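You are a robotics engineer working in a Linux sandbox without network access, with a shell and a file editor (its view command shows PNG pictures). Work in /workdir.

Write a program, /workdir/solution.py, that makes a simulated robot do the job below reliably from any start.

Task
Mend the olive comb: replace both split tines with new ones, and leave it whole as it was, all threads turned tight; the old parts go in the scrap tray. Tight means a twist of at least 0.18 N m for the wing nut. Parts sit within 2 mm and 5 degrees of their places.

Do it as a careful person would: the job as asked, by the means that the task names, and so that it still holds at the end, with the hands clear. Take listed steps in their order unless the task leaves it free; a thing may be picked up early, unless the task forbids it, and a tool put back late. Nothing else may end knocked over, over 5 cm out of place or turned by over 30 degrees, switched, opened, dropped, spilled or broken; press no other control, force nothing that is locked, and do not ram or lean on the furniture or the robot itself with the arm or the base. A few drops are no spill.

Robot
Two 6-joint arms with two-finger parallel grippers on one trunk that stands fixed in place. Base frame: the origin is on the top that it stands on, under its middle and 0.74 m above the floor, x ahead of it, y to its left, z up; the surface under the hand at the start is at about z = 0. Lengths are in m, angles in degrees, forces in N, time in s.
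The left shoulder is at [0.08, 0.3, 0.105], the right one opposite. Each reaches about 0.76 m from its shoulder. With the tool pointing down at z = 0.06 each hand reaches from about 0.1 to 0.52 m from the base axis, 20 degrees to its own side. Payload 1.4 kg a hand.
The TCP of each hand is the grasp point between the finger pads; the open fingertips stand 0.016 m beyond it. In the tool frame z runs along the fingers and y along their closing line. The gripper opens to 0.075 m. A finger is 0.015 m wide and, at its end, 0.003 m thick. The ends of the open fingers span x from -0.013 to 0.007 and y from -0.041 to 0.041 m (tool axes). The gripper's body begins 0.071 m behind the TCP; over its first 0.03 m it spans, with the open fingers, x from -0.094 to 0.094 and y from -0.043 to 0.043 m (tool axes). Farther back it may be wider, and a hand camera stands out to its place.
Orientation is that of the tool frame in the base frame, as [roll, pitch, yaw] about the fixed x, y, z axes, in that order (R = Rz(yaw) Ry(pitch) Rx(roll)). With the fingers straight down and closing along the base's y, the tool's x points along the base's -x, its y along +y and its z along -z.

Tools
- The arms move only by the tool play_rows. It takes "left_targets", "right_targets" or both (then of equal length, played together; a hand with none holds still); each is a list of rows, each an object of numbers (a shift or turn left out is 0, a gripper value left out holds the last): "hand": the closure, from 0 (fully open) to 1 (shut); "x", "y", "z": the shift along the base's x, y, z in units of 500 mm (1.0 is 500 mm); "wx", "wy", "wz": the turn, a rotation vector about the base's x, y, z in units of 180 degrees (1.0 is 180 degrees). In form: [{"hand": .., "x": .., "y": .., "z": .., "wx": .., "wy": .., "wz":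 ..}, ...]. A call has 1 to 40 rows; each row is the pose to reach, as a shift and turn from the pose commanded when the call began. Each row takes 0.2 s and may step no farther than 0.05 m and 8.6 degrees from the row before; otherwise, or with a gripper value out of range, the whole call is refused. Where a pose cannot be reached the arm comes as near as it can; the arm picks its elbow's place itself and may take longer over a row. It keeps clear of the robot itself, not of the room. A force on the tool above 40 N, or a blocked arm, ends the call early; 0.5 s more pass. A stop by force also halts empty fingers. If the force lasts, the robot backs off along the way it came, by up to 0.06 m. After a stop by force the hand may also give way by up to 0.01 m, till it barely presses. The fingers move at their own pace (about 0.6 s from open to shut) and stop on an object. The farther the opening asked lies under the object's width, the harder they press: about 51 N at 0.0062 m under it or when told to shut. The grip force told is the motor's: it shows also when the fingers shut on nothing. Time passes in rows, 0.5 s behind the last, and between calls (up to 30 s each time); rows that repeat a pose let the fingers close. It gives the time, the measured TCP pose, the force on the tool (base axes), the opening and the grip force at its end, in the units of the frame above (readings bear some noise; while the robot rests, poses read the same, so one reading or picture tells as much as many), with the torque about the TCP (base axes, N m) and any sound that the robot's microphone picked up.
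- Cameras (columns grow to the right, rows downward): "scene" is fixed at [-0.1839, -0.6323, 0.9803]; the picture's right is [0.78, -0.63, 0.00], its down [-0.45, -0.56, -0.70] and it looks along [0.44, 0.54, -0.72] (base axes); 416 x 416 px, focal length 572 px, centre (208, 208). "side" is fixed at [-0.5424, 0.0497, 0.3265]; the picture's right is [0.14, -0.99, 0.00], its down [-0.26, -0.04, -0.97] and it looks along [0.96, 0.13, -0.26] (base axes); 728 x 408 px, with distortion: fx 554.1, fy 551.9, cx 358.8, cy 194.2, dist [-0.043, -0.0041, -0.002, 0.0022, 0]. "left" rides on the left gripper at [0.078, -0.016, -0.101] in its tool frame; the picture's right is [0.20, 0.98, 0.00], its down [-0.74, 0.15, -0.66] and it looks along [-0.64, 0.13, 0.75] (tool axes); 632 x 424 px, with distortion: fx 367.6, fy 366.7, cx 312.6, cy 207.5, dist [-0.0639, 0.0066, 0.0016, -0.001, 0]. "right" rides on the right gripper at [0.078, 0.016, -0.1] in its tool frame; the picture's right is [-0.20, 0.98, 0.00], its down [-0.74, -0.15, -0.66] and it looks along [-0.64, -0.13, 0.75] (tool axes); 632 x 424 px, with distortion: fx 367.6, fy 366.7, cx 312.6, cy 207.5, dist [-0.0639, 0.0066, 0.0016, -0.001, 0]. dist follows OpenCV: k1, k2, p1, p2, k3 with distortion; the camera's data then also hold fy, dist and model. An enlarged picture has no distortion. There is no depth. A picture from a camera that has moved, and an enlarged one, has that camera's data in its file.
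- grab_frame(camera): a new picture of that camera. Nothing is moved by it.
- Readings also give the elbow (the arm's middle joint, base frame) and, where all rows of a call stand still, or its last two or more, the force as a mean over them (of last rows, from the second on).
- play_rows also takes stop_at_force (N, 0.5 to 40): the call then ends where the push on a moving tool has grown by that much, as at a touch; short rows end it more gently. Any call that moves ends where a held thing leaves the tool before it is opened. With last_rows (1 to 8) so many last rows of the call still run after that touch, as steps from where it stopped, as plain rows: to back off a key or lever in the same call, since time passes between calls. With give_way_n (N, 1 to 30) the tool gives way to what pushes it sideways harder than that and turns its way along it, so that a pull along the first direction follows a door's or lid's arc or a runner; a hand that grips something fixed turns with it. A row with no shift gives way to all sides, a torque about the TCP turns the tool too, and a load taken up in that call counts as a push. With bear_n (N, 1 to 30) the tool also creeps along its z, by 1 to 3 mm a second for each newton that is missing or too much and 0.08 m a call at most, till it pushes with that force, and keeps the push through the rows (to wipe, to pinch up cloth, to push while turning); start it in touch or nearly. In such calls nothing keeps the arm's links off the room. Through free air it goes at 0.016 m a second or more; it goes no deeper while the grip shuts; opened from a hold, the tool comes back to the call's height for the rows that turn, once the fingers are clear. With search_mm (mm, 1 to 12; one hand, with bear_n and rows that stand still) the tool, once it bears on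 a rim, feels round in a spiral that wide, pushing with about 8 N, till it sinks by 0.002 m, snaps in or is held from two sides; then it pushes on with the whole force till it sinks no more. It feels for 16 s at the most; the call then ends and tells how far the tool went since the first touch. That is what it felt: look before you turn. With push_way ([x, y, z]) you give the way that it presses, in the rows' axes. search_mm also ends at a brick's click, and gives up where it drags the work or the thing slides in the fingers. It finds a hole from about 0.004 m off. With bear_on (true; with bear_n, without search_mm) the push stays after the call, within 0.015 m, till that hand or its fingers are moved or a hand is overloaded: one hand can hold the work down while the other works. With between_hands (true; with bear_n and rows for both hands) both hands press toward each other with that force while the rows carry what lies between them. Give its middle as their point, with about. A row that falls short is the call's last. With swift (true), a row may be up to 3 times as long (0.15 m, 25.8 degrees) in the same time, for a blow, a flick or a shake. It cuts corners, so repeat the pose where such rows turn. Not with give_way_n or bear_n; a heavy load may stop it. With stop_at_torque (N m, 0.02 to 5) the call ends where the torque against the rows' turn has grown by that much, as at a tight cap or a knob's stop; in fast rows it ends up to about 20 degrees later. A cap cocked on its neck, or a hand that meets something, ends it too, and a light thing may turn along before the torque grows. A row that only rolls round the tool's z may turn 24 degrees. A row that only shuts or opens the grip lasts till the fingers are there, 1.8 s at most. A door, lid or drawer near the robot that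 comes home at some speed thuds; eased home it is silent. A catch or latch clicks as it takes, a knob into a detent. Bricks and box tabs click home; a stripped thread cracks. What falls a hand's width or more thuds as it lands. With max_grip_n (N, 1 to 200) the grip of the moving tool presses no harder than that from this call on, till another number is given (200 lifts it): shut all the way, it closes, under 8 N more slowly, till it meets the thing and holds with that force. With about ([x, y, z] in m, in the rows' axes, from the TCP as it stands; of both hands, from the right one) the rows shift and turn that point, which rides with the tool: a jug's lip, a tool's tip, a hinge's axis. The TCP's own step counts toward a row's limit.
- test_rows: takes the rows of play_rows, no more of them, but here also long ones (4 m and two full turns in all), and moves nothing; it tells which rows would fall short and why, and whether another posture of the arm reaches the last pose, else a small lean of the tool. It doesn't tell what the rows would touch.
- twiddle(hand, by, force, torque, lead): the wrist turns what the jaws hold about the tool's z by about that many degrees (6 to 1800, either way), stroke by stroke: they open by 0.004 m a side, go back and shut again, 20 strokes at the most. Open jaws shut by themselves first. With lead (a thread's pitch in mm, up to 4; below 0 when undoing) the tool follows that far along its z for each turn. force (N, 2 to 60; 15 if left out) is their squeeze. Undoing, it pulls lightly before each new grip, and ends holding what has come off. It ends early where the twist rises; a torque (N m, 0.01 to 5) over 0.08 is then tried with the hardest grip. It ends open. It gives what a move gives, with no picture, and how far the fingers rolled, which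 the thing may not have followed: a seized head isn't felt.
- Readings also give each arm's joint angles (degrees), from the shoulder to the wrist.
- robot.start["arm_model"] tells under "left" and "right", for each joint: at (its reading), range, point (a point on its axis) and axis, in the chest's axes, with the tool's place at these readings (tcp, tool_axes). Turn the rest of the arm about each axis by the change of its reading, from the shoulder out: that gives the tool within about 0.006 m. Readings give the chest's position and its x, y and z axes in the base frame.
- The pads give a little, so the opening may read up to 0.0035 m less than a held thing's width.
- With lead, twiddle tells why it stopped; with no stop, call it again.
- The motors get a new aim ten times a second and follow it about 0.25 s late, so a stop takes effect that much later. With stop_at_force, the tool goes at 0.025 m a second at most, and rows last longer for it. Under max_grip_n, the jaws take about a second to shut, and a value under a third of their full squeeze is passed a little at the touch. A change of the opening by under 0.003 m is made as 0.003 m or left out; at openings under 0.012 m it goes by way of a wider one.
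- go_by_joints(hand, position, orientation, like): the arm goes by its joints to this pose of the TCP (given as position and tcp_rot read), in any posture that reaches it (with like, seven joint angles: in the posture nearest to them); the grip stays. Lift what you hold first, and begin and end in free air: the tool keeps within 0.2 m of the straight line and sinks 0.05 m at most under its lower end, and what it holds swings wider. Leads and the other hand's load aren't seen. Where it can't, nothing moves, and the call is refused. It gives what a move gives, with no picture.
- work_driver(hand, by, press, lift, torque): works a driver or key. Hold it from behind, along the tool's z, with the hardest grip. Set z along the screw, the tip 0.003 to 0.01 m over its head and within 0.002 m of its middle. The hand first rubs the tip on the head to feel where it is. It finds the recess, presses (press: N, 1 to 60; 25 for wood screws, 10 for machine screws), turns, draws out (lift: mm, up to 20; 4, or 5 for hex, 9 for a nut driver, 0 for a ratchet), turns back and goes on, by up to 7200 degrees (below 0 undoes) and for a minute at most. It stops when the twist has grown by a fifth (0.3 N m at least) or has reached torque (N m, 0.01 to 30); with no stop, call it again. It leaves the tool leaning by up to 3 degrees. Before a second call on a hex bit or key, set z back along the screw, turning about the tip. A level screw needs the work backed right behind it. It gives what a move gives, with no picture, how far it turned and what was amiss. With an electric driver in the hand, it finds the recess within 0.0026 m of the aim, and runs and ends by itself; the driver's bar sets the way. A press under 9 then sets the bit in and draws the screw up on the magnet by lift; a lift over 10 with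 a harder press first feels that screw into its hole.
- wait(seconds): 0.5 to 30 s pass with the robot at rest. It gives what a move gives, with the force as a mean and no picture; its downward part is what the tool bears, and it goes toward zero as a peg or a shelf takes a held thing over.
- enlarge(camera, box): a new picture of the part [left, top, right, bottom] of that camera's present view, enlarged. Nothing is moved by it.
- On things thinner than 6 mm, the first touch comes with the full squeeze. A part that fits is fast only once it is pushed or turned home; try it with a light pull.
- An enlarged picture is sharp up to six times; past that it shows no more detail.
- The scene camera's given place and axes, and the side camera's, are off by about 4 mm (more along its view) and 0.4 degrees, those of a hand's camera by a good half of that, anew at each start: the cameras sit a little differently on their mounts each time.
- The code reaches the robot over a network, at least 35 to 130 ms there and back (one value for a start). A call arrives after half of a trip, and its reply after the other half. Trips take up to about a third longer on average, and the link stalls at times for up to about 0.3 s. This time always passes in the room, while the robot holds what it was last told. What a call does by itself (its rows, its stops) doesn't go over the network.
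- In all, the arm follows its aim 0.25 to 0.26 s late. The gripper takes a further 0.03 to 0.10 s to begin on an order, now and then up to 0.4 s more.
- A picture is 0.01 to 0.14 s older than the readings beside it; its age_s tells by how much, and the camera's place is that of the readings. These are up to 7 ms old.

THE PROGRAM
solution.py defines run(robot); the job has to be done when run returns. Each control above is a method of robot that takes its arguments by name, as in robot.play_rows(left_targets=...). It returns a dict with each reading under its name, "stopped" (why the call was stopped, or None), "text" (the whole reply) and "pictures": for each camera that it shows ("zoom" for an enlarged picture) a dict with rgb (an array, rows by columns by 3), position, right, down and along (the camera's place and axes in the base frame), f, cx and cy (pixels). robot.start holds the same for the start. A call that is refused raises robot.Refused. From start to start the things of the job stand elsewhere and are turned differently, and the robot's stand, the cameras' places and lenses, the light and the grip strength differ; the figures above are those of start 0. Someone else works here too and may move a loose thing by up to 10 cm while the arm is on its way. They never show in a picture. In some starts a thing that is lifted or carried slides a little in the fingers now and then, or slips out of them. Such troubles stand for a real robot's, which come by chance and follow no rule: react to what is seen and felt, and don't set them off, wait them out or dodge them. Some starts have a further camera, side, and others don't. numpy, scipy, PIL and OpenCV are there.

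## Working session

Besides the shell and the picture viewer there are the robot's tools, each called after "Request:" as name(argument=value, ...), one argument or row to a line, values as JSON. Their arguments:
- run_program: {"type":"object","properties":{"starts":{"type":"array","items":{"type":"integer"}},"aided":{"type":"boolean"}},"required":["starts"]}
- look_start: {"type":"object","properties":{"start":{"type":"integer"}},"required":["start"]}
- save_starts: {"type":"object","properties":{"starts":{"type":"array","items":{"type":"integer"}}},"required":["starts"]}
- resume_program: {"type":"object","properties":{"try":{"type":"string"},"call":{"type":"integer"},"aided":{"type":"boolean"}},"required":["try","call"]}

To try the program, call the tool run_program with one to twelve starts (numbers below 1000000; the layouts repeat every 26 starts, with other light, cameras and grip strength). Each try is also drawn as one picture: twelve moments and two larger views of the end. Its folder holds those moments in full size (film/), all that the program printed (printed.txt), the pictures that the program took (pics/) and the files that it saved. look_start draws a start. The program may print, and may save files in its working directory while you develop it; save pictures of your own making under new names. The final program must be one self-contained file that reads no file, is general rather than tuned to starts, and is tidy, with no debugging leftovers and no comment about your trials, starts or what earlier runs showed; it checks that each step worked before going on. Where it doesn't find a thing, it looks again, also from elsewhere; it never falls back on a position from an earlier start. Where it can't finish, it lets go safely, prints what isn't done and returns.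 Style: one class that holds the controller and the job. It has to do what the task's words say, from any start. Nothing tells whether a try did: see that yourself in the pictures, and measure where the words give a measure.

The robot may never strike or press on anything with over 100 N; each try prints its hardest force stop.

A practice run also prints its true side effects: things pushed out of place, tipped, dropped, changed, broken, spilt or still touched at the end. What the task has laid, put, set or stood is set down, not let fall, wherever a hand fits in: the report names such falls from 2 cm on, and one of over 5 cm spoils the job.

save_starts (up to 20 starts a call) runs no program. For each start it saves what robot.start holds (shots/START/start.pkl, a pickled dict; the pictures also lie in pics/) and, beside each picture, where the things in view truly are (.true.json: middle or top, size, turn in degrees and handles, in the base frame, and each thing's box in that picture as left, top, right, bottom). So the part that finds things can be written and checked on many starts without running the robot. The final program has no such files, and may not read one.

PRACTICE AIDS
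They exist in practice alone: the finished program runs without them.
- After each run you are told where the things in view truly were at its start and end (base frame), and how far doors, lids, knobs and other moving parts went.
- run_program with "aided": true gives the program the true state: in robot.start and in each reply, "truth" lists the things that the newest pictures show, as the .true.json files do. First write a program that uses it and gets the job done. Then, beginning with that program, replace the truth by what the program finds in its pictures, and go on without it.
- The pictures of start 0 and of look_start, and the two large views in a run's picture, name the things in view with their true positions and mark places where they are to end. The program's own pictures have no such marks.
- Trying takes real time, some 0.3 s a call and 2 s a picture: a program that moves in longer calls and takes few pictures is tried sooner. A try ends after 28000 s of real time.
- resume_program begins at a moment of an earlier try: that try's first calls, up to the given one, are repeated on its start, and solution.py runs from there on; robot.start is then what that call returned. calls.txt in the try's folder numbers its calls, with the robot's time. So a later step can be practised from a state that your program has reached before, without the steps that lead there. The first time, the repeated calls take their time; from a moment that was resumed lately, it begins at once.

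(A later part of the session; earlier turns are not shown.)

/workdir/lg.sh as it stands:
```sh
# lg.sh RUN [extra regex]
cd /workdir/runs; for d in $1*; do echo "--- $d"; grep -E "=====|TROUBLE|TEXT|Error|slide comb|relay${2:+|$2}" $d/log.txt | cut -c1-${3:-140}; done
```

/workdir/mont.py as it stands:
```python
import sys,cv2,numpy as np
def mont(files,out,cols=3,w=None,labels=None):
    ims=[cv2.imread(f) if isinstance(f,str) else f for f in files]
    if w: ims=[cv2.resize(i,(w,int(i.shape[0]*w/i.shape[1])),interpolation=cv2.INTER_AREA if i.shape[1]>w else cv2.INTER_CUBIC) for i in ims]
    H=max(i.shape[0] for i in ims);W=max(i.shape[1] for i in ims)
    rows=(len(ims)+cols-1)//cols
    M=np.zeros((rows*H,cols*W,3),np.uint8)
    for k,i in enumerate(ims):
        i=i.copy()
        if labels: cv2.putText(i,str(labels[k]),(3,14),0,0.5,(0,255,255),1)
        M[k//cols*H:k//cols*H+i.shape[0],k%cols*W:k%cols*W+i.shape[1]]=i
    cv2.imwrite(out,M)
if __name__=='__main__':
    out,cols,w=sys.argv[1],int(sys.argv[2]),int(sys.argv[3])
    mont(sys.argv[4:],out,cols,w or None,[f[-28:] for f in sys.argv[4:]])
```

```bash
cd /workdir && bash lg.sh 035_start109 "" 200; sed -n '/===== tighten the second/,$p' runs/035_start109/log.txt | cut -c1-150 | head -60
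```

```text
--- 035_start109
0 0 ===== find the parts cpu 0
29 23 ===== set the comb within reach cpu 9
29 23 slide comb by [  6. -18.   8.]
38 59 ===== take off the first nut cpu 36
130 209 ===== take off the second nut cpu 41
212 346 ===== take off the bar cpu 45
220 357 TEXT stopped in row 7 (left hand): the held thing left the tool; the commanded pose is now the measured one time_s: 357.1 | left_position: [0.2971, 0.1588, 0.1201] | left_tcp_rot: [-179.7, -0.
220 357 TROUBLE RuntimeError: the left arm fell short: stopped in row 7 (left hand): the held thing left the tool; the commanded pose is now the measured one ['insist', 'lay_aside', 'pick', 'slide', '
246 385 ===== scrap split tine 5 cpu 48
264 408 ===== scrap split tine 2 cpu 50
283 431 ===== fit the first spare cpu 52
314 463 ===== fit the second spare cpu 54
344 493 ===== fit the bar cpu 56
372 522 ===== run down the first nut cpu 58
451 651 ===== tighten the second nut cpu 63
460 662 TEXT stopped in row 8 (left hand): the held thing left the tool; the commanded pose is now the measured one time_s: 661.9 | left_position: [0.2049, 0.1071, 0.0997] | left_tcp_rot: [179.0, 17.0
460 662 TROUBLE RuntimeError: the left arm fell short: stopped in row 8 (left hand): the held thing left the tool; the commanded pose is now the measured one ['insist', 'fit_nut', 'start_thread', 'app
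476 675 TROUBLE RuntimeError: the second nut is not where it was ['insist', 'recover', 'seek', 'inspect', 'see', 'lose']
487 684 TROUBLE RuntimeError: the second nut is not where it was ['insist', 'recover', 'seek', 'inspect', 'see', 'lose']
494 689 TROUBLE RuntimeError: the second nut is not where it was ['insist', 'recover', 'seek', 'inspect', 'see', 'lose']
503 696 TROUBLE RuntimeError: the second nut is not where it was ['insist', 'recover', 'seek', 'inspect', 'see', 'lose']
512 703 TROUBLE RuntimeError: the second nut is not where it was ['insist', 'recover', 'seek', 'inspect', 'see', 'lose']
521 710 TROUBLE RuntimeError: the second nut is not where it was ['insist', 'recover', 'seek', 'inspect', 'see', 'lose']
530 717 TROUBLE RuntimeError: the second nut is not where it was ['insist', 'recover', 'seek', 'inspect', 'see', 'lose']
541 726 TROUBLE RuntimeError: the second nut is not where it was ['insist', 'recover', 'seek', 'inspect', 'see', 'lose']
542 729 ===== end
451 651 ===== tighten the second nut cpu 63
451 651 strokes second nut left 18 126.0 least 2.0
451 651 pick second nut left cost 2.8 rank 0
453 653 match left second nut q 0.74 n 228 [ 1.6  0.6  1.7  0.2 -0.4 -0.1] False
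457 657 closed on second nut 16.0
459 660 closed on second nut 16.0
460 662 TEXT stopped in row 8 (left hand): the held thing left the tool; the commanded pose is now the measured one time_s: 661.9 | left_position: [0.
460 662 TROUBLE RuntimeError: the left arm fell short: stopped in row 8 (left hand): the held thing left the tool; the commanded pose is now the measu
462 663 closed on second nut 0.0
463 663 match left second nut q 0.27 n 62 [-0.9 -0.1  1.   0.2  0.5 -0.4] False
463 663 match left second nut q 0.00 n 0 [-10.7   0.5   4.    1.4  10.1   5.1] True
463 663 match left second nut q 0.15 n 96 [-1.  -0.   1.  -0.   0.1  0.1] False
463 663 match left second nut q 0.25 n 72 [-1.   0.3  1.   1.4 -0.7  5.1] False
463 663 match left second nut q 0.27 n 55 [-0.9  0.1  1.   0.3 -0.1  1. ] False
463 663 match left second nut q 0.24 n 69 [-0.9 -0.   1.  -0.2 -0.  -0.7] False
467 669 match left comb q 0.69 n 692 [1.1 0.5 0.3 0.  0.3 0.2] False
467 669 match left second nut q 0.17 n 48 [-0.   0.  -0.  -0.  -0.  -0.9] False
467 669 match left second nut q 0.17 n 48 [-0.   0.  -0.  -0.  -0.  -0.9] False
467 669 match left second nut q 0.17 n 59 [-0.   0.  -0.1 -0.  -0.  -1.3] False
467 669 match left second nut q 0.15 n 67 [ 0.  -0.   0.   0.   0.   1.5] False
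467 669 match left second nut q 0.18 n 67 [ 0.  -0.   0.1  0.   0.  -0.5] False
467 669 match left second nut q 0.20 n 65 [ 0.  -0.   0.2  0.   0.  -1.9] False
467 669 match left second nut q 0.20 n 66 [-0.  -0.   0.1  0.  -0.   5.7] False
467 669 match left second nut q 0.23 n 68 [-0.1  0.   0.  -0.  -0.   3.5] False
467 669 match left second nut q 0.26 n 62 [ 0.   0.  -0.1  0.   0.   5.9] False
467 669 match left second nut q 0.23 n 58 [-0.  -0.   0.2  0.  -0.  -4.1] False
468 669 match left comb q 0.69 n 693 [ 0.  -0.   0.3  0.   0.3  0. ] False
469 669 match left second nut q 0.08 n 234 [ 0.  -0.3  0.5  0.1  0.   0.1] False
471 671 spot left second nut 0.80 [ 257.    9. -157.]
471 671 match left second nut q 0.46 n 55 [ 0.2 -0.7 -0.4 -0.1 -0.   1.6] False
471 671 spot left second nut 0.80 [258.   8.  22.]
471 671 match left second nut q 0.47 n 53 [-1.4 -0.7  0.1 -0.   0.  -1.5] False
471 671 spot left second nut 0.74 [240. 114. 101.]
471 671 match left second nut q 0.00 n 0 [ 0.  0.  0.  0.  0. -0.] False
473 673 spot left second nut 0.79 [ 259.    8. -155.]
473 673 match left second nut q 0.51 n 51 [-0.3  0.1  0.1  0.  -0.  -0.8] False
473 673 spot left second nut 0.79 [259.   9.  26.]
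473 673 match left second nut q 0.54 n 54 [-0.7 -1.   0.2 -0.   0.  -0.9] False
473 673 spot left second nut 0.71 [262.  12. 178.]
473 673 match left second nut q 0.32 n 50 [-4.1  3.   0.4  0.1  0.1  0.9] False
475 675 match left second nut q 0.25 n 246 [ 0.3 -0.4 -0.  -0.1 -0.1 -2.1] False
475 675 match left second nut q 0.24 n 239 [  2.1  -2.7  -0.1  -0.1  -0.  -14.5] True
476 675 spot left second nut 0.88 [261.   6.  25.]
476 675 match left second nut q 0.42 n 66 [ 2.2 -2.  -0.2 -0.  -0.1 -2.7] False
476 675 spot left second nut 0.88 [ 261.    6. -157.]
476 675 match left second nut q 0.41 n 65 [-1.6  2.  -0.2 -0.   0.1 -1.7] False
476 675 spot left second nut 0.60 [416. 220. -97.]
476 675 TROUBLE RuntimeError: the second nut is not where it was ['insist', 'recover', 'seek', 'inspect', 'see', 'lose']
480 679 spot left second nut 0.86 [261.   6.  21.]
480 679 match left second nut q 0.48 n 62 [ 0.8 -2.1  0.  -0.  -0.  -1. ] False
480 679 spot left second nut 0.86 [ 261.    7. -159.]
480 679 match left second nut q 0.47 n 63 [ 1.4 -1.   0.1 -0.  -0.  -0.3] False
480 679 spot left second nut 0.73 [ 257.    5. -126.]
480 679 match left second nut q 0.39 n 57 [ 0.8 -1.5 -0.  -0.1 -0.  -2. ] False
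482 680 spot left second nut 0.86 [264.   7.  27.]
482 680 match left second nut q 0.48 n 54 [-0.6  1.9  0.   0.   0.  -0. ] False
482 680 spot left second nut 0.86 [ 264.    7. -154.]
482 680 match left second nut q 0.46 n 53 [ 0.9 -1.6  0.1 -0.  -0.  -0.1] False
482 680 spot left second nut 0.62 [410. 219. -76.]
484 682 spot left second nut 0.79 [265.   8.  24.]
```

```bash
cd /workdir && ls runs | wc -l; grep -l "left the tool" runs/*/log.txt; grep -H "TROUBLE.*left the tool" runs/*/log.txt | sed -e 's/RuntimeError.*measured one//' | cut -c1-200; grep -c "=====" runs/03[2-5]*/log.txt | tr '\n' ' '; cat src/b_shapes.py
```

```text
77
runs/032_start71/log.txt
runs/035_start103/log.txt
runs/035_start108/log.txt
runs/035_start109/log.txt
runs/032_start71/log.txt:435 603 TROUBLE  ['insist', 'fit', 'pick', 'slide', 'play', 'send']
runs/035_start103/log.txt:195 325 TROUBLE  ['insist', 'lay_aside', 'undo', 'comes_off', 'slide', 'follow', 'play', 'command', 'send']
runs/035_start108/log.txt:187 317 TROUBLE  ['insist', 'lay_aside', 'pick', 'slide', 'follow', 'play', 'command', 'send']
runs/035_start109/log.txt:220 357 TROUBLE  ['insist', 'lay_aside', 'pick', 'slide', 'follow', 'play', 'command', 'send']
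runs/035_start109/log.txt:460 662 TROUBLE  ['insist', 'fit_nut', 'start_thread', 'approach', 'travel', 'play', 'command', 'send']
runs/032_start52/log.txt:17 runs/032_start54/log.txt:5 runs/032_start55/log.txt:17 runs/032_start60/log.txt:17 runs/032_start61/log.txt:17 runs/032_start62/log.txt:17 runs/032_start64/log.txt:17 runs/032_start71/log.txt:12 runs/033_start55/log.txt:16 runs/033_start61/log.txt:16 runs/034_start100/log.txt:15 runs/034_start71/log.txt:11 runs/034_start80/log.txt:15 runs/034_start91/log.txt:15 runs/034_start93/log.txt:15 runs/034_start95/log.txt:15 runs/034_start96/log.txt:15 runs/034_start98/log.txt:15 runs/035_start101/log.txt:17 runs/035_start102/log.txt:17 runs/035_start103/log.txt:17 runs/035_start105/log.txt:17 runs/035_start108/log.txt:17 runs/035_start109/log.txt:13 runs/035_start110/log.txt:17 runs/035_start71/log.txt:17 # ------------------------------------------------------------------------------------ shapes

TABLE, WOOD, GREEN, ORANGE, WHITE, BRASS, STEEL, HOLE, BROWN, FINGER, HIDDEN = range(11)
# Each material's log(red / green) and log(blue / green), less those of the table.
TINTS = np.array([(0, 0), (0.17, -0.36), (-0.75, -0.35), (0.62, -1.2), (-0.05, -0.02),
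                  (0.15, -0.85), (-0.1, 0.12), (0, 0), (0.32, -0.2), (-0.03, 0.08), (0, 0)])

TINE_PLACES = (-60, -36, -12, 12, 36, 60)  # along the comb, from the middle of its head
STUD_PLACES = (-105, 105)
SPARE_PLACES = (-25, 25)
TINE_SEAT, BAR_SEAT, NUT_SEAT, STUD_TOP = 12, 30, 41.7, 51  # heights over the table
THREAD_END = 49.5  # the height at which a nut leaves its thread
SPARE_SEAT, TRAY_FLOOR = 8, 4
PEG, TINE_LENGTH, PITCH = 14, 92, 1.25
LYING = move(z=6.3) @ spin("y", 94.5) @ move(z=-46)  # a tine on the table
FAR = 30  # gaps wider than this are not told apart


def loft(lower, upper, material):
    """The convex solid between two like polygons, as face planes and edges."""
    lower, upper = np.asarray(lower, float), np.asarray(upper, float)
    n = len(lower)
    i, j = np.arange(n), (np.arange(n) + 1) % n
    corners = np.vstack([lower, upper])
    middle = corners.mean(0)
    caps = [np.cross(end[n // 3] - end[0], end[-(n // 3)] - end[0]) for end in (lower, upper)]
    normals = np.vstack([np.cross(upper[j] - lower, upper - lower[j]), *caps])
    on_face = np.vstack([(lower + upper + lower[j] + upper[j]) / 4, lower[0], upper[0]])
    normals *= (np.sign(((on_face - middle) * normals).sum(1)) / norm(normals, axis=1))[:, None]
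    return Record(normals=normals, levels=(normals * on_face).sum(1), material=material,
                  starts=np.vstack([corners, lower]), ends=np.vstack([lower[j], upper[j], upper]),
                  faces=(np.r_[i, i, i], np.r_[i * 0 + n, i * 0 + n + 1, (i - 1) % n]),
                  middle=middle, radius=norm(corners - middle, axis=1).max())


def rectangle(x0, x1, y0, y1, z):
    return np.array([(x0, y0, z), (x1, y0, z), (x1, y1, z), (x0, y1, z)], float)


def cuboid(half_x, half_y, z0, z1, material):
    return loft(*(rectangle(-half_x, half_x, -half_y, half_y, z) for z in (z0, z1)), material)


def lathe(profile, material, pose=EYE):
    """Solids of revolution about a pose's z, from pairs of radius and height."""
    angles = np.arange(32) * np.pi / 16
    rings = [apply(pose, np.c_[1.003 * r * np.cos(angles), 1.003 * r * np.sin(angles),
                               np.full(32, z)]) for r, z in profile]
    return [loft(rings[k], rings[k + 1], material) for k in range(len(rings) - 1)
            if profile[k + 1][1] > profile[k][1]]


def holes(radius, top, places):
    return [lathe([(radius, top - 1), (radius, top + 0.02)], HOLE, move(x))[0] for x in places]


def finger_solids(opening):
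    solids = []
    for side in (-1, 1):
        cuts = [rectangle(back, front, side * (opening / 2 + inner), side * (opening / 2 + outer), z)
                for z, back, front, inner, outer in FINGER_SECTIONS]
        solids += [loft(a, b, FINGER) for a, b in zip(cuts, cuts[1:])]
    return solids


def hand_cover(opening):
    """Solids a little larger than what a hand's camera sees of its own gripper."""
    solids = [loft(*(rectangle(-100, 14, -65, 65, z) for z in (-100, -60)), HIDDEN)]
    for side in (-1, 1):
        inner, pad = side * (opening / 2 - 1), side * opening / 2
        solids.append(loft(rectangle(-8, 8, inner, pad + 4.5 * side, 17),
                           rectangle(-85, 9, inner, pad + 26 * side, -62), HIDDEN))
    return solids


def border(half_x, half_y):
    along = np.linspace(-0.9, 0.9, 7)
    sides = [np.c_[along * half_x, np.full(7, half_y)], np.c_[np.full(7, half_x), along * half_y]]
    return np.vstack(sides + [-side for side in sides])


def probes(inside, outside, material, weight, pose):
    """Rows of a point, a material and how much it counts for or against a thing to see it there."""
    return np.vstack([np.c_[apply(pose, np.c_[points, np.zeros(len(points))]),
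                            np.full((len(points), 2), (material, share * weight / len(points)))]
                      for points, share in ((inside, 1), (outside, -1))])


def patch(half_x, half_y, around, material, weight, pose):
    inside = np.stack(grid(np.linspace(-0.9, 0.9, 7), np.linspace(-0.8, 0.8, 4)), -1)
    return probes(inside * [half_x, half_y], border(half_x + around, half_y + around),
                  material, weight, pose)


def box_spheres(boxes):
    """Spheres that fill rounded boxes."""
    spheres = []
    for box in boxes:
        axes = [np.linspace(mid - half, mid + half, int(np.ceil(half / 5)) + 1)
                for mid, half in zip(box[:3], box[3:6])]
        spheres.append(np.stack(grid(*axes, [box[6]]), -1))
    return np.vstack(spheres)


def make_shapes():
    """For each kind of thing: solids to see it by, boxes to keep clear of, probes to find it by.

    A box is a row of its middle, its half sizes and a radius that swells and rounds it.
    """
    along = move(z=13.3) @ spin("y", 90)
    body = [cuboid(122, 24, 0, 26, WOOD), *holes(4.3, 26, TINE_PLACES),
            *lathe([(12.3, 122), (12.3, 135)], BRASS, along),
            *lathe([(10.5, 135), (10.5, 147), (12, 175), (12, 230), (8, 238)], WOOD, along)]
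    for x in STUD_PLACES:
        body += lathe([(4, 26), (4, 50), (3.3, STUD_TOP)], STEEL, move(x))
    bar = [cuboid(119.9, 16.9, 0.1, 11.7, GREEN), *holes(6.8, 11.7, TINE_PLACES),
           *holes(4.6, 11.7, STUD_PLACES)]
    tine = [(3, 0), (4, 2), (4, PEG), (8.5, PEG), (8.5, 18), (6, 18), (6, 46.6), (2.83, 89.4),
            (1.55, TINE_LENGTH)]
    tine_boxes = [(0, 0, 27, 0, 0, 21, 6), (0, 0, 16, 6.5, 6.5, 0, 2), (0, 0, 56, 0, 0, 10, 5.2),
                  (0, 0, 73, 0, 0, 8, 4), (0, 0, 85, 0, 0, 4, 3)]
    wing = np.array([(6, 0), (19.5, 13.2), (19.7, 17), (19, 21.2), (12.7, 21.9), (6, 9.9)])
    nut = lathe([(8.7, 0), (7.5, 12.1)], BRASS) + holes(4.25, 12.1, [0])
    nut += [loft(*(np.c_[side * wing[:, 0], np.full(6, y), wing[:, 1]] for y in (-2.4, 2.4)), BRASS)
            for side in (-1, 1)]
    rim = [(0, side * 78, 14, 64, 1, 13, 1) for side in (-1, 1)]
    rim += [(side * 63, 0, 14, 1, 79, 13, 1) for side in (-1, 1)]
    board = loft(rectangle(-210, 210, -97, -94, 1), rectangle(-210, 210, 52, 55, 264), WHITE)
    steps = [(0, -86 + 0.567 * z, z, 200, 0, 0, 12) for z in range(8, 265, 12)]
    upright = move(z=52) @ spin("y", 90)
    table = {
        "body": (body, [(0, 0, 13, 122, 24, 13, 0), (174, 0, 13, 52, 0, 0, 12.5)]
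                 + [(x, 0, 36, 0, 0, 11, 4) for x in STUD_PLACES],
                 np.vstack([patch(122, 24, 16, WOOD, 0.6, move(z=18)),
                            patch(50, 8, 16, WOOD, 1, move(187, 0, 15))])),
        "bar": (bar, [(0, 0, 6, 120, 17, 6, 0)], patch(120, 17, 12, GREEN, 2, move(z=11))),
        "tine": (lathe(tine, ORANGE), tine_boxes, patch(34, 2, 11, ORANGE, 0.4, upright)),
        "split": (lathe(tine, WHITE), tine_boxes, patch(34, 2, 11, WHITE, 0.2, upright)),
        "nut": (nut, [(0, 0, 6, 3, 3, 0.5, 5.5), (0, 0, 15, 17.5, 0, 4.5, 2.4)],
                patch(15, 3, 13, BRASS, 0.2, move(z=12))),
        "block": ([cuboid(50, 22, 0, 22, BROWN), *holes(4.3, 22, SPARE_PLACES)],
                  [(0, 0, 11, 50, 22, 11, 0)], patch(50, 22, 16, BROWN, 0.6, move(z=18))),
        "tray": ([cuboid(64.5, 79.5, 27, 28, STEEL)], rim + [(0, 0, 2, 64, 79, 2, 0)],
                 probes(border(63, 78), np.vstack([border(30, 45), border(92, 107)]),
                        STEEL, 1, move(z=27))),
        "leaflet": ([board], steps + [(0, 30, 50, 210, 67, 50, 0), (0, 78, 130, 210, 19, 130, 0)],
                    patch(210, 151, 18, WHITE, 1, move(0, -22, 132) @ spin("x", 60.5))),
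    }
    return {kind: Record(solids=solids, boxes=np.array(boxes, float), probes=points,
                         spheres=None if kind == "leaflet" else box_spheres(boxes))
            for kind, (solids, boxes, points) in table.items()}


SHAPES = make_shapes()
POLE = np.vstack([beads((0, 0, 5), (0, 0, 45), 64, 2), beads((0, 0, 90), (-380, 0, 900), 42, 22)])
FIXTURES = np.array([(0, 0, 20, 0, 0, 25, 60), (-20, 0, 140, 20, 0, 60, 32),
                     (-120, 0, 380, 70, 0, 180, 32),
                     (60, 300, 0, 40, 104, 4, 0), (60, -300, 0, 40, 104, 4, 0)], float)
LOAD_SPACE = np.array([(0, 0, 55, 125, 20, 55, 0)])  # holds all that the comb or the block carries
OWN_BOXES = [np.array([(8, 0, -50, 8, 0, 50, 46)]), np.array([(0, 0, 132, 0, 0, 132, 36)])]


def near_boxes(spheres, boxes):
    """Which spheres come within FAR of the space that the boxes span."""
    extent = boxes[:, 3:6] + boxes[:, 6:]
    low, high = (boxes[:, :3] - extent).min(0), (boxes[:, :3] + extent).max(0)
    near = np.ones(len(spheres), bool)
    for axis in range(3):
        near &= (np.abs(spheres[:, axis] - (low + high)[axis] / 2) - spheres[:, 3]
                 < (high - low)[axis] / 2 + FAR)
    return near


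def moved(pose, spheres):
    """Spheres taken through a pose; columns after the third are kept."""
    return np.c_[apply(pose, spheres[:, :3]), spheres[:, 3:]]


def lower_gaps(least, spheres, boxes):
    """Lower each set's least gap to that from the boxes; a sphere's fifth column names its set."""
    spheres = spheres[near_boxes(spheres, boxes)]
    beyond = [np.abs(spheres[:, axis, None] - boxes[:, axis]) - boxes[:, 3 + axis] for axis in range(3)]
    outside = np.sqrt(sum(np.maximum(part, 0) ** 2 for part in beyond))
    gaps = outside + np.minimum(np.maximum.reduce(beyond), 0) - boxes[:, 6]
    np.minimum.at(least, spheres[:, 4].astype(int), gaps.min(1) - spheres[:, 3])


def own_gaps(hand, joints):
    """For each posture, the hand's least distance from the base and the upper part of its arm."""
    frames, least = link_frames(BASES[hand], joints), np.full(len(joints), float(FAR))
    body = hand_spheres(hand, 20)
    body = body[body[:, 3] > 2]
    for frame, boxes in zip(frames, OWN_BOXES):
        lower_gaps(least, numbered(apply(inv(frame) @ frames[-1], body[:, :3]), body[:, 3]), boxes)
    return least


def numbered(points, radii):
    """Sets of spheres as rows of middle, radius and the number of the set."""
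    count, each = points.shape[:2]
    return np.c_[points.reshape(-1, 3), np.tile(radii, count), np.repeat(np.arange(count), each)]
```

```bash
cd /workdir && grep -H -E "tighten (first|second) nut z" runs/035_start71/log.txt runs/035_start103/log.txt | cut -c1-420; sed -n '/^19[0-9] /p;/^20[0-9] /p' runs/035_start103/log.txt | cut -c1-130 | head -30
```

```text
runs/035_start71/log.txt:556 834 tighten second nut z 43.0 False 8:0.12 16:0.10 24:0.08 32:0.08 40:0.08 48:0.09 56:0.05 64:0.09 72:0.08 80:0.07 88:0.04 96:0.03 104:0.04 112:0.02 120:0.05 128:0.07 136:0.08 144:0.06 152:0.04 160:0.08 168:0.05
runs/035_start71/log.txt:590 866 tighten second nut z 42.5 False 8:0.07 16:0.08 24:0.09 32:0.11 40:0.05 48:0.08 56:0.08 64:0.13 72:0.10 80:0.09 88:0.09 96:0.02 104:0.10 112:0.04 120:0.09 128:0.09 136:0.06 144:0.08 152:0.03 160:0.04 168:0.11 176:0.10 184:0.00 188:0.05
runs/035_start71/log.txt:606 882 tighten second nut z 41.8 True 8:0.12 16:0.13 24:0.16 32:0.20 36:0.28 40:0.25 44:0.32,1 48:0.32,3
runs/035_start71/log.txt:662 933 tighten first nut z 41.9 True 8:0.02 16:0.05 24:0.02 32:0.07 40:0.07 48:0.02 56:0.12 64:0.15 72:0.13 80:0.10 88:0.15 96:0.12 104:0.17 112:0.20 116:0.14 120:0.18 128:0.22 132:0.20 136:0.27,1 140:0.22,1 144:0.33,1 148:0.28,1 152:0.30,1 156:0.28,1 160:0.31,1 164:0.32,1 168:0.29,1 172:0.27,1 176:0.40,1 180:0.37,1
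runs/035_start103/log.txt:536 818 tighten second nut z 43.1 False 8:0.13 16:0.09 24:0.12 32:0.11 40:0.02 48:0.13 56:0.11 64:0.05 72:0.07 80:0.06 88:0.05 96:0.10 104:0.06 112:0.09 120:0.06 128:0.07 136:0.07 144:0.08 152:0.10 160:0.09 168:0.08
runs/035_start103/log.txt:573 852 tighten second nut z 42.5 False 8:0.08 16:0.13 24:0.11 32:0.16 40:0.14 48:0.20 52:0.13 56:0.13 64:0.16 72:0.16 80:0.17 88:0.22 92:0.17 96:0.16 104:0.14 112:0.15 120:0.13 128:0.12 136:0.13 144:0.19 148:0.20 152:0.21 156:0.20 160:0.17 164:0.25 168:0.24 172:0.17 176:0.21 180:0.15 184:0.20 188:0.19
runs/035_start103/log.txt:614 886 tighten second nut z 41.8 True 8:0.19 12:0.23 16:0.24 20:0.32 24:0.36 28:0.29 32:0.28 36:0.37 40:0.37 44:0.36 48:0.29 52:0.34 56:0.30 60:0.41 64:0.30 68:0.23 72:0.31 76:0.32,1 80:0.42 84:0.33
runs/035_start103/log.txt:625 900 tighten first nut z 41.9 True 8:0.13 16:0.73,3
191 317 match left comb q 0.72 n 744 [ 0.6  0.4 -0.2  0.2 -0.  -0.1] False
191 317 match left second nut q 0.71 n 91 [ 0.  -0.1 -0.   0.   0.  -0.4] False
191 317 height 48.35 seen 48.34
193 320 closed on second nut 15.8
195 325 TEXT stopped in row 4 (left hand): the held thing left the tool; the commanded pose is now the measured one time_s: 325.3 
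195 325 TROUBLE RuntimeError: the left arm fell short: stopped in row 4 (left hand): the held thing left the tool; the commanded p
198 329 slide comb by [ 9.  1. -5.]
200 332 match left comb q 0.68 n 563 [ 2.7 -1.3 -0.3  0.   0.2  0.1] False
206 339 match left comb q 0.67 n 520 [ 2.6 -1.1 -0.2  0.2  0.1  0.3] False
206 339 strokes second nut left 18 174.0 least 1.8
208 343 match left comb q 0.76 n 565 [ 0.5  0.5 -0.4  0.2  0.3 -0.3] False
208 343 match left second nut q 0.72 n 75 [ 0.  -0.  -0.2  0.  -0.  -0.7] False
208 343 height 48.97 seen 48.80
```

```bash
cd /workdir && for s in 101 102 105 108 110; do echo == $s; grep -E "tighten (first|second) nut z" runs/035_start$s/log.txt | awk '{printf "%s %s %s %s %s ...", $4,$6,$7,$8,$9; for(i=(NF-11>9?NF-11:10);i<=NF;i++) printf " %s",$i; print ""}'; done
```

```text
== 101
second z 42.5 False 8:0.07 ... 80:0.12 88:0.10 96:0.08 104:0.12 112:0.07 120:0.13 128:0.12 136:0.12 144:0.11 152:0.10 160:0.09 168:0.14
second z 42.0 False 8:0.06 ... 96:0.10 104:0.08 112:0.05 120:0.15 128:0.11 136:0.11 144:0.09 152:0.11 160:0.09 168:0.10 176:0.12 184:0.13
second z 41.3 True 8:0.11 ... 72:0.15 80:0.19 84:0.20 88:0.25 92:0.18 96:0.22 100:0.27,1 104:0.29,1 108:0.33,2 112:0.39,1 116:0.27,2 120:0.48,2
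first z 42.0 True 8:0.00 ... 16:0.29 20:0.26 24:0.42 28:0.50
== 102
second z 43.0 False 8:0.06 ... 80:0.09 88:0.09 96:0.10 104:0.07 112:0.08 120:0.08 128:0.06 136:0.10 144:0.04 152:0.05 160:0.04 164:0.08
second z 42.4 False 8:0.04 ... 104:0.05 112:0.11 120:0.01 128:0.10 136:0.05 144:0.10 152:0.12 160:0.09 168:0.11 176:0.11 184:0.08 188:0.04
second z 41.8 False 8:0.02 ... 144:0.22 148:0.26 152:0.19 156:0.19 160:0.24,1 164:0.21,1 168:0.31,1 172:0.24,1 176:0.24,2 180:0.24,2 184:0.26,2 188:0.30,2
second z 41.2 True 8:0.14 ... 16:0.35 20:0.30 24:0.32 28:0.39,1 32:0.40,1
first z 41.8 True 8:0.08 ... 16:0.46,4 20:0.46,7
== 105
second z 42.6 False 8:0.06 ... 80:0.03 88:0.08 96:0.09 104:0.10 112:0.07 120:0.10 128:0.07 136:0.06 144:0.02 152:0.02 160:-0.03 168:0.10
second z 42.0 True 8:0.05 ... 104:0.09 112:0.06 120:0.03 128:0.02 136:0.07 144:0.11 152:0.08 160:0.08 168:0.08 176:0.15 184:0.33 188:0.47
first z 42.1 True 8:0.10 ... 76:0.33 80:0.38 84:0.35 88:0.32,1 92:0.36,1 96:0.32,1 100:0.32,1 104:0.38,1 108:0.36,1 112:0.35,1 116:0.37,1 120:0.41,1
== 108
second z 42.8 False 8:0.07 ... 80:0.06 88:0.06 96:0.08 104:0.06 112:0.05 120:0.08 128:0.08 136:0.06 144:0.10 152:0.06 160:0.07 168:0.12
second z 42.2 True 8:0.06 ... 80:0.14 88:0.16 96:0.19 100:0.24 104:0.16 108:0.20 112:0.23 116:0.28 120:0.23 124:0.26,1 128:0.40 132:0.43,1
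first z 42.0 True 8:0.05 ... 16:0.11 24:0.13 32:0.14 40:0.30 44:0.33 48:0.25,1 52:0.32,1 56:0.39,1 60:0.43,1
== 110
second z 42.6 False 8:0.06 ... 80:0.04 88:0.08 96:0.11 104:0.10 112:0.11 120:0.10 128:0.08 136:0.10 144:0.07 152:0.10 160:0.11 168:0.08
second z 42.0 False 8:0.06 ... 104:0.09 112:0.08 120:0.11 128:0.07 136:0.03 144:0.06 152:0.06 160:0.08 168:0.08 176:0.07 184:0.09 188:0.08
second z 41.3 True 8:0.08 ... 24:0.12 32:0.09 40:0.12 48:0.14 56:0.13 64:0.13 72:0.24 76:0.30 80:0.30,1 84:0.30,1 88:0.39,1 92:0.41
first z 42.2 True 8:0.05 ... 16:0.30 20:0.24 24:0.22 28:0.21 32:0.24 36:0.34 40:0.29 44:0.33 48:0.36 52:0.39
```

```bash
cd /workdir && ls runs/035_start109/k | grep jpg | sed -n '/047/p;/048/p' | tr '\n' ' '; python3 mont.py v/a.png 2 632 runs/035_start109/k/0475.jpg runs/035_start109/k/0486.jpg runs/035_start109/k/0471.jpg runs/035_start109/k/0493.jpg; grep -A28 "435 603 TROUBLE" runs/032_start71/log.txt | cut -c1-130; cat src/c_vision.py
```

```text
0471.jpg 0473.jpg 0475.jpg 0476.jpg 0480.jpg 0482.jpg 0484.jpg 0486.jpg 0487.jpg 435 603 TROUBLE RuntimeError: the left arm fell short: stopped in row 5 (left hand): the held thing left the tool; the commanded p
437 605 closed on bar 0.0
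438 605 match left bar q 0.07 n 139 [-0.2 -0.  -0.1  0.1 -0.  -0.1] False
438 605 match left bar q 0.11 n 164 [ -2.9   0.   10.3  -0.  -29.    0.4] True
442 611 spot left bar 0.88 [294.  21. 125.]
442 611 match left bar q 0.74 n 236 [ 6.2 -1.3  1.  -0.5  0.4 -0.5] False
442 611 spot left bar 0.87 [296.  20. -56.]
442 611 match left bar q 0.74 n 236 [-8.2  0.5  1.   0.5 -0.4 -0. ] False
442 611 spot left bar 0.75 [307.   5. 125.]
442 611 match left bar q 0.59 n 254 [ 2.7  0.3  0.1 -0.4  0.  -0.9] False
444 613 match left bar q 0.76 n 280 [ 0.   0.   2.   0.7 -0.5  0.3] False
444 613 pick bar left cost 6.7 rank 1
446 616 match left bar q 0.79 n 235 [-2.2  0.   1.2  0.  -0.2  0.3] False
449 620 closed on bar 33.6
451 622 closed on bar 33.6
451 622 put bar lean 0 cost 0.0
453 625 match left bar q 0.72 n 222 [ 0.2 -0.   0.   0.1  0.1 -0.2] False
454 625 match left comb q 0.00 n 0 [ 0.   2.8 -0.   0.1 -0.  -0.1] False
456 628 match left comb q 0.10 n 463 [ 1.7  1.1  0.2 -0.  -0.2 -0.9] False
456 628 match left comb q 0.70 n 361 [16.4 21.7  0.5 -0.  -0.1 -0.8] True
458 631 match left bar q 0.76 n 223 [-0.3  0.1 -0.2  0.4  0.1 -0. ] False
459 632 closed on bar 33.6
461 634 match left bar q 0.75 n 205 [-0.1 -0.   0.1 -0.  -0.1 -0. ] False
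462 634 match left comb q 0.74 n 174 [ 0.  -0.4  1.6 -0.   0.  -0. ] False
462 634 hover [ 0.5 -0.6 -1.4  0.5 -0.7 -1.9]
463 638 sinks [ 0.5 -0.4  0.4 -0.1  0.   0.1] [1.6, -0.5, 0.4]
464 639 sinks [ 0.2 -0.1  0.1  0.2  0.1 -0. ] [0.4, 0.1, 0.7]
465 640 sinks [ 0.2  0.4 -2.7  0.  -0.   0. ] [1.6, 0.0, 3.4]
466 640 match left bar q 0.67 n 77 [ 0.  -0.1  0.2  0.   0.   0.1] False
# ------------------------------------------------------------------------------------ vision
# A "part" is a list of solids with its pose; a model is a list of parts in the model's frame.


def camera_pose(picture):
    pose = move(*np.array(picture["position"]) * 1000)
    left, _, right = np.linalg.svd(np.c_[picture["right"], picture["down"], picture["along"]])
    pose[:3, :3] = left @ right
    return pose


def make_view(picture, pose, white=None):
    """An undistorted picture with its colour features; pose is that of its camera."""
    rgb, focal = picture["rgb"], picture["f"]
    centre = np.array([picture["cx"], picture["cy"]]) - 0.5
    if "dist" in picture:
        lens, plain = (np.array([(focal, 0, centre[0]), (0, fy, centre[1]), (0, 0, 1)])
                       for fy in (picture["fy"], focal))
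        rgb = cv2.undistort(rgb, lens, np.array(picture["dist"], float), None, plain)
    image = rgb.astype(np.float32)
    smooth = cv2.GaussianBlur(image, (0, 0), 0.7)
    logs = np.log(smooth + 12)
    features = np.dstack([logs[..., 0] - logs[..., 1], logs[..., 2] - logs[..., 1],
                          np.log(smooth.mean(2) + 25)])
    sample = features[::4, ::4].reshape(-1, 3)
    sample = sample[(sample[:, 2] > 4.3) & (np.abs(sample[:, :2] - [0.1, -0.1]).max(1) < 0.3)]
    if white is None or len(sample) > features[::4, ::4, 0].size / 3:
        white = np.median(sample[:, :2], 0) if len(sample) else np.zeros(2, np.float32)
    features[..., :2] -= white
    return Record(image=image, features=features, white=white, focal=focal, centre=centre,
                  pose=pose, size=np.array(rgb.shape[1::-1]), maps={},
                  shown=np.ones(rgb.shape[:2], np.uint8))


def hide(view, spheres):
    """Mark the pixels that these spheres cover as telling nothing."""
    seen = apply(inv(view.pose), spheres[:, :3])
    for point, radius in zip(seen, spheres[:, 3]):
        if point[2] > radius + 20:
            size = max(radius, 5) * view.focal * norm(point) / point[2] ** 2
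            cv2.circle(view.shown, project(view, point).astype(int).tolist(), int(size) + 1, 0, -1)


def project(view, points):
    """Pixels of points given in the camera's frame."""
    return points[..., :2] / np.maximum(points[..., 2:], 1) * view.focal + view.centre


def rays_of(view, pixels):
    rays = np.concatenate([(pixels - view.centre) / view.focal, np.ones((len(pixels), 1))], 1)
    return rays / norm(rays, axis=1, keepdims=True)


def sample_at(image, pixels):
    pixels = pixels.astype(np.float32)
    return cv2.remap(image, pixels[..., 0], pixels[..., 1], cv2.INTER_LINEAR,
                     borderMode=cv2.BORDER_REPLICATE)


def cast(parts, rays):
    """Range, material and normal of what each ray from the camera meets first."""
    reach, normal = np.full(len(rays), np.inf), np.zeros((len(rays), 3))
    material = np.zeros(len(rays), int)
    for solids, pose in parts:
        eye, local = inv(pose)[:3, 3], rays @ pose[:3, :3]
        for solid in solids:
            to_middle = solid.middle - eye
            near = np.flatnonzero((local @ to_middle) ** 2
                                  > to_middle @ to_middle - solid.radius ** 2)
            if len(near):
                slope = local[near] @ solid.normals.T + 1e-12
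                crossing = (solid.levels - solid.normals @ eye) / slope
                entries = np.where(slope < 0, crossing, -np.inf)
                entry, leave = entries.max(1), np.where(slope > 0, crossing, np.inf).min(1)
                hit = (entry > 0) & (entry < leave) & (entry < reach[near])
                reach[near[hit]], material[near[hit]] = entry[hit], solid.material
                normal[near[hit]] = solid.normals[entries[hit].argmax(1)] @ pose[:3, :3].T
    return reach, material, normal


def outline(view, model, pose, others=(), gap=5, side=2.0, margin=4):
    """Points on the model's visible edges, with the materials on either side of each."""
    points, tangents, owners = [], [], []
    for solids, place in model:
        eye = inv(pose @ place)[:3, 3]
        for solid in solids:
            facing, (f, g) = solid.normals @ eye > solid.levels, solid.faces
            sharp = (solid.normals[f] * solid.normals[g]).sum(1) < 0.75
            shown = (facing[f] != facing[g]) | (facing[f] & sharp)
            starts, spans = solid.starts[shown], (solid.ends - solid.starts)[shown]
            scale = view.focal / max(norm(solid.middle - eye), 50)
            ends = np.r_[0, np.cumsum(norm(spans, axis=1))]
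            marks = np.arange(gap / 2, ends[-1] * scale, gap) / scale
            edge = np.searchsorted(ends, marks) - 1
            units = spans[edge] / norm(spans[edge], axis=1, keepdims=True)
            points.append(apply(place, starts[edge] + (marks - ends[edge])[:, None] * units))
            tangents.append(units @ place[:3, :3].T)
            owners.append(np.full(len(edge), solid.material))
    points, tangents, owners = np.vstack(points), np.vstack(tangents), np.concatenate(owners)
    seen = apply(pose, points)
    pixels = project(view, seen)
    run = project(view, seen + 0.1 * tangents @ pose[:3, :3].T) - pixels
    length = norm(run, axis=1)
    keep = ((seen[:, 2] > 20) & (pixels > margin).all(1) & (pixels < view.size - margin).all(1)
            & (length * seen[:, 2] > 0.03 * view.focal))
    points, seen, pixels, owners = points[keep], seen[keep], pixels[keep], owners[keep]
    normals = run[keep, ::-1] * [1, -1] / length[keep, None]
    parts = [(solids, pose @ place) for solids, place in model] + list(others)
    probes = np.vstack([pixels - side * normals, pixels + side * normals, pixels])
    reach, material, facing = (np.split(v, 3) for v in cast(parts, rays_of(view, probes)))
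    before, after = material[:2]
    keep = ((reach[2] > norm(seen, axis=1) - 1) & (before != HIDDEN) & (after != HIDDEN)
            & ((before != after) | ((facing[0] * facing[1]).sum(1) < 0.6))
            & ((before == owners) | (after == owners)))
    keep &= view.shown[tuple(np.clip(pixels, 0, view.size - 1).astype(int).T[::-1])] > 0
    if (owners == FINGER).all():
        keep &= before != after
    return Record(points=points[keep], pixels=pixels[keep], normals=normals[keep],
                  before=before[keep], after=after[keep])


def edge_slopes(view, pose, edges):
    """How far each edge point moves across its edge for a small motion of the model."""
    seen = apply(pose, edges.points)
    inward = -(edges.normals * seen[:, :2]).sum(1) / seen[:, 2]
    slopes = np.c_[edges.normals, inward] * view.focal / seen[:, 2:] @ pose[:3, :3]
    return np.c_[slopes, np.cross(edges.points, slopes) * RAD]


def edge_candidates(view, edges, reach):
    """Offsets and merits of the four best steps in the picture across each edge point."""
    step = max(0.5, reach / 16)
    offsets, width = np.arange(-reach, reach + 1e-6, step), max(1.0, step * 1.2)
    across = edges.normals[:, None]

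    def strip(image, where):
        pixels = edges.pixels[:, None] + where[..., None] * across
        return sum(sample_at(image, pixels + k * across[..., ::-1] * [1, -1])
                   for k in (-1.2, 0, 1.2)) / 3

    change, wide = (strip(view.features, offsets + w) - strip(view.features, offsets - w)
                    for w in (width, width + 1.2))
    wanted = TINTS[edges.after] - TINTS[edges.before]
    size = norm(wanted, axis=1)
    tinted = ((size > 0.2) & (edges.before != HOLE) & (edges.after != HOLE))[:, None]
    agreement = (wide[..., :2] * wanted[:, None]).sum(2) / np.maximum(size, 0.2)[:, None] ** 2
    brighter = np.isin(edges.before, (HOLE, FINGER)) * 1.0 - np.isin(edges.after, (HOLE, FINGER))
    gate = np.where(tinted, np.clip(3 * agreement, 0.03, 1),
                    np.where(brighter[:, None] * change[..., 2] < 0, 0.05, 0.5))
    strength = norm(change * [0.7, 0.7, 1], axis=2)
    peak = np.zeros_like(strength, bool)
    peak[:, 1:-1] = (strength[:, 1:-1] > strength[:, :-2]) & (strength[:, 1:-1] >= strength[:, 2:])
    merit = peak * gate * strength ** 2 / (strength ** 2 + 0.0064) * np.minimum(0.6 + strength, 1)
    best = np.argsort(-merit, 1)[:, :4]
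    # An edge lies where the plain picture is half-way between its two sides.
    around = np.linspace(-2, 2, 9) * width
    profile = strip(view.image, (offsets[best][..., None] + around).reshape(len(best), -1))
    rise = np.diff(profile.reshape(len(best), 4, 9, 3), axis=2)
    weight = np.maximum((rise * rise[:, :, 2:6].sum(2, keepdims=True)).sum(3), 0) ** 2 + 1e-9
    centred = (weight * (around[1:] + around[:-1]) / 2).sum(2) / weight.sum(2)
    return offsets[best] + centred, np.take_along_axis(merit, best, 1)


def fit(sights, prior, cov, start=None, reaches=(14, 7, 3)):
    """Pull a model onto the edges in pictures; sights are (view, model, others).

    Poses are in the camera's frame. Gives the pose, its covariance and the share of edges met.
    """
    pose, stiffness = prior if start is None else start, inv(cov)
    for reach in reaches:
        found = []
        for view, model, others in sights:
            edges = outline(view, model, pose, others, side=np.clip(reach / 4, 1.5, 3))
            if len(edges.points) >= 12:
                found.append((*edge_candidates(view, edges, reach), edge_slopes(view, pose, edges)))
                view.edges = edges  # DEV
        if not found:
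            return Record(pose=pose, cov=cov, quality=0.0, count=0)
        offsets, merits, slopes = (np.vstack(column) for column in zip(*found))
        motion, moved = np.zeros(6), to_vector(inv(prior) @ pose)
        for blur in (*np.geomspace(reach * 0.6, max(0.6, reach * 0.12), 10), 0.9):
            misses = offsets - (slopes @ motion)[:, None]
            pulls = merits * np.exp(-0.5 * (misses / blur) ** 2)
            miss = (pulls * misses).sum(1) / (pulls.sum(1) + 1e-9)
            trust = pulls.sum(1) / (pulls.sum(1) + 0.15)
            weighted = slopes.T * trust / (3 * blur) ** 2
            normal = weighted @ slopes + stiffness
            motion += np.linalg.solve(normal, weighted @ miss - stiffness @ (motion + moved))
        pose = pose @ from_vector(motion)
    if len(sights) == 1:  # DEV
        view.marks = getattr(view, "marks", []) + [(edges.pixels + edges.normals * (slopes @ motion)[:, None], trust)]  # DEV
    return Record(pose=pose, cov=inv(normal), quality=trust.mean(), count=len(trust))


def best_of(matches):
    """Of rival matches, the one that the picture bears out most."""
    return max(matches, key=lambda found: (found.good, (found.quality - 0.4) * found.count ** 0.4))


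def colour_maps(view, blur):
    """For each material, how much every pixel looks like it."""
    if blur not in view.maps:
        tint, light = view.features[..., :2], view.features[..., 2]
        size = norm(tint, axis=2) + 1e-6
        maps = np.zeros((len(TINTS),) + light.shape, np.float32)
        for material, width, least, most in ((WOOD, 0.3, 0.4, 2.3), (GREEN, 0.65, 0.15, 9),
                                             (ORANGE, 0.22, 0.4, 9), (BRASS, 0.4, 0.3, 9),
                                             (BROWN, 0.35, 0.4, 2.3)):
            full = norm(TINTS[material])
            angle = np.arccos(np.clip(tint @ TINTS[material] / full / size, -1, 1))
            maps[material] = (np.exp(-0.5 * (angle / width) ** 2)
                              * np.clip((size / full - least) / 0.25, 0, 1)
                              * np.clip((most - size / full) / 0.6, 0, 1))
        dull, bright = np.percentile(light, [35, 96])
        maps[WHITE] = (np.clip((light - dull) / max(bright - dull, 0.4), 0, 1) ** 2
                       * np.clip((0.35 - size) / 0.15, 0, 1))
        steps = np.hypot(cv2.Sobel(light, -1, 1, 0), cv2.Sobel(light, -1, 0, 1))
        maps[STEEL] = np.clip(steps / 0.5 - 0.2, 0, 1) * np.clip((0.4 - size) / 0.15, 0, 1)
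        view.maps[blur] = np.array([cv2.GaussianBlur(m, (0, 0), blur) for m in maps])
    return view.maps[blur]


def search(sight, prior, cov, rng):
    """A coarse pose near the prior, by trying many against the picture's colours."""
    view, model, others = sight
    motion, scatter, stiffness = np.zeros(6), cov, inv(cov)
    for blur, count in ((6, 3000), (4, 900), (2, 900), (2, 500)):
        pose = prior @ from_vector(motion)
        edges = outline(view, model, pose, others, gap=9, margin=-60 if blur == 6 else 0)
        keep = np.flatnonzero(edges.before != edges.after)
        if len(keep) < 8:
            break
        keep = keep[::len(keep) // 150 + 1]
        maps = colour_maps(view, blur)
        tries = np.vstack([motion, rng.multivariate_normal(motion, scatter, count)])
        pixels = project(view, apply(prior @ from_vector(tries), edges.points[keep]))
        score = -0.01 * len(keep) ** 0.5 * (tries @ stiffness * tries).sum(1)
        for sign in (-1, 1):
            at = np.rint(pixels + sign * 5 * edges.normals[keep]).astype(int)
            inside = ((at >= 0) & (at < view.size)).all(2)
            x, y = np.moveaxis(np.clip(at, 0, view.size - 1), -1, 0)
            contrast = maps[edges.after[keep], y, x] - maps[edges.before[keep], y, x]
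            score += sign * (inside * contrast).sum(1)
        best = tries[np.argsort(-score)[:12]]
        motion, scatter = best[0], np.cov(best.T) * 0.25 + scatter * 0.06
    return prior @ from_vector(motion)


def locate(view, points, allowed, rng, count=5):
    """The places on the table, as (x, y, yaw), where probes best match a picture, and the scores."""
    maps = colour_maps(view, 1.5 if view.pose[2, 3] > 600 else 3)
    materials, weights, to_camera = points[:, 3].astype(int), points[:, 4], inv(view.pose)

    def scores(places):
        seen = apply(to_camera @ planar(*places.T), points[:, :3])
        at = np.rint(project(view, seen)).astype(int)
        x, y = np.moveaxis(np.clip(at, 0, view.size - 1), -1, 0)
        known = ((at >= 0) & (at < view.size)).all(2) & (seen[..., 2] > 40) & (view.shown[y, x] > 0)
        return np.where(known, maps[materials, y, x], 0.25) @ weights

    # Each try lays one probe, turned at random, on a pixel of its colour.
    tries = []
    for material in np.unique(materials):
        odds = ((maps[material] * view.shown).astype(float) ** 2).ravel() + 1e-9
        y, x = np.unravel_index(rng.choice(len(odds), 6000, p=odds / odds.sum()), view.shown.shape)
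        rays = rays_of(view, np.c_[x, y]) @ view.pose[:3, :3].T
        probe = rng.choice(points[(materials == material) & (weights > 0), :3], len(x))
        reach = (probe[:, 2] - view.pose[2, 3]) / np.minimum(rays[:, 2], -1e-3)
        yaw = rng.uniform(-180, 180, len(x))
        origin = (view.pose[:3, 3] + reach[:, None] * rays
                  - (spin("z", yaw)[:, :3, :3] @ probe[..., None])[..., 0])
        tries.append(np.c_[origin[:, :2], yaw])
    tries = np.vstack(tries)
    tries = tries[allowed(tries)]
    size = norm(points[:, :2], axis=1).max()
    scale = np.array([1, 1, 1.5 / size / RAD]) * (4 + size / 15)
    found, first = [], np.concatenate([scores(part) for part in np.array_split(tries, 60)])
    while len(tries) and len(found) < 3 * count:
        place = tries[first.argmax()]
        apart = norm(np.c_[tries[:, :2] - place[:2], wrap(tries[:, 2] - place[2])] / scale, axis=1)
        tries, first = tries[apart > 3], first[apart > 3]
        for width in (1, 0.7, 0.4, 0.2):
            near = np.vstack([place, place + rng.normal(0, width, (50, 3)) * scale])
            merit = scores(near)
            place = near[merit.argmax()]
        found.append((merit.max(), place))
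    best = []
    for merit, place in sorted(found, key=lambda item: -item[0]):
        if all(norm(np.r_[place[:2] - other[:2], wrap(place[2] - other[2])] / scale) > 1.5
               for _, other in best):
            best.append((merit, place))
    return best[:count]
```

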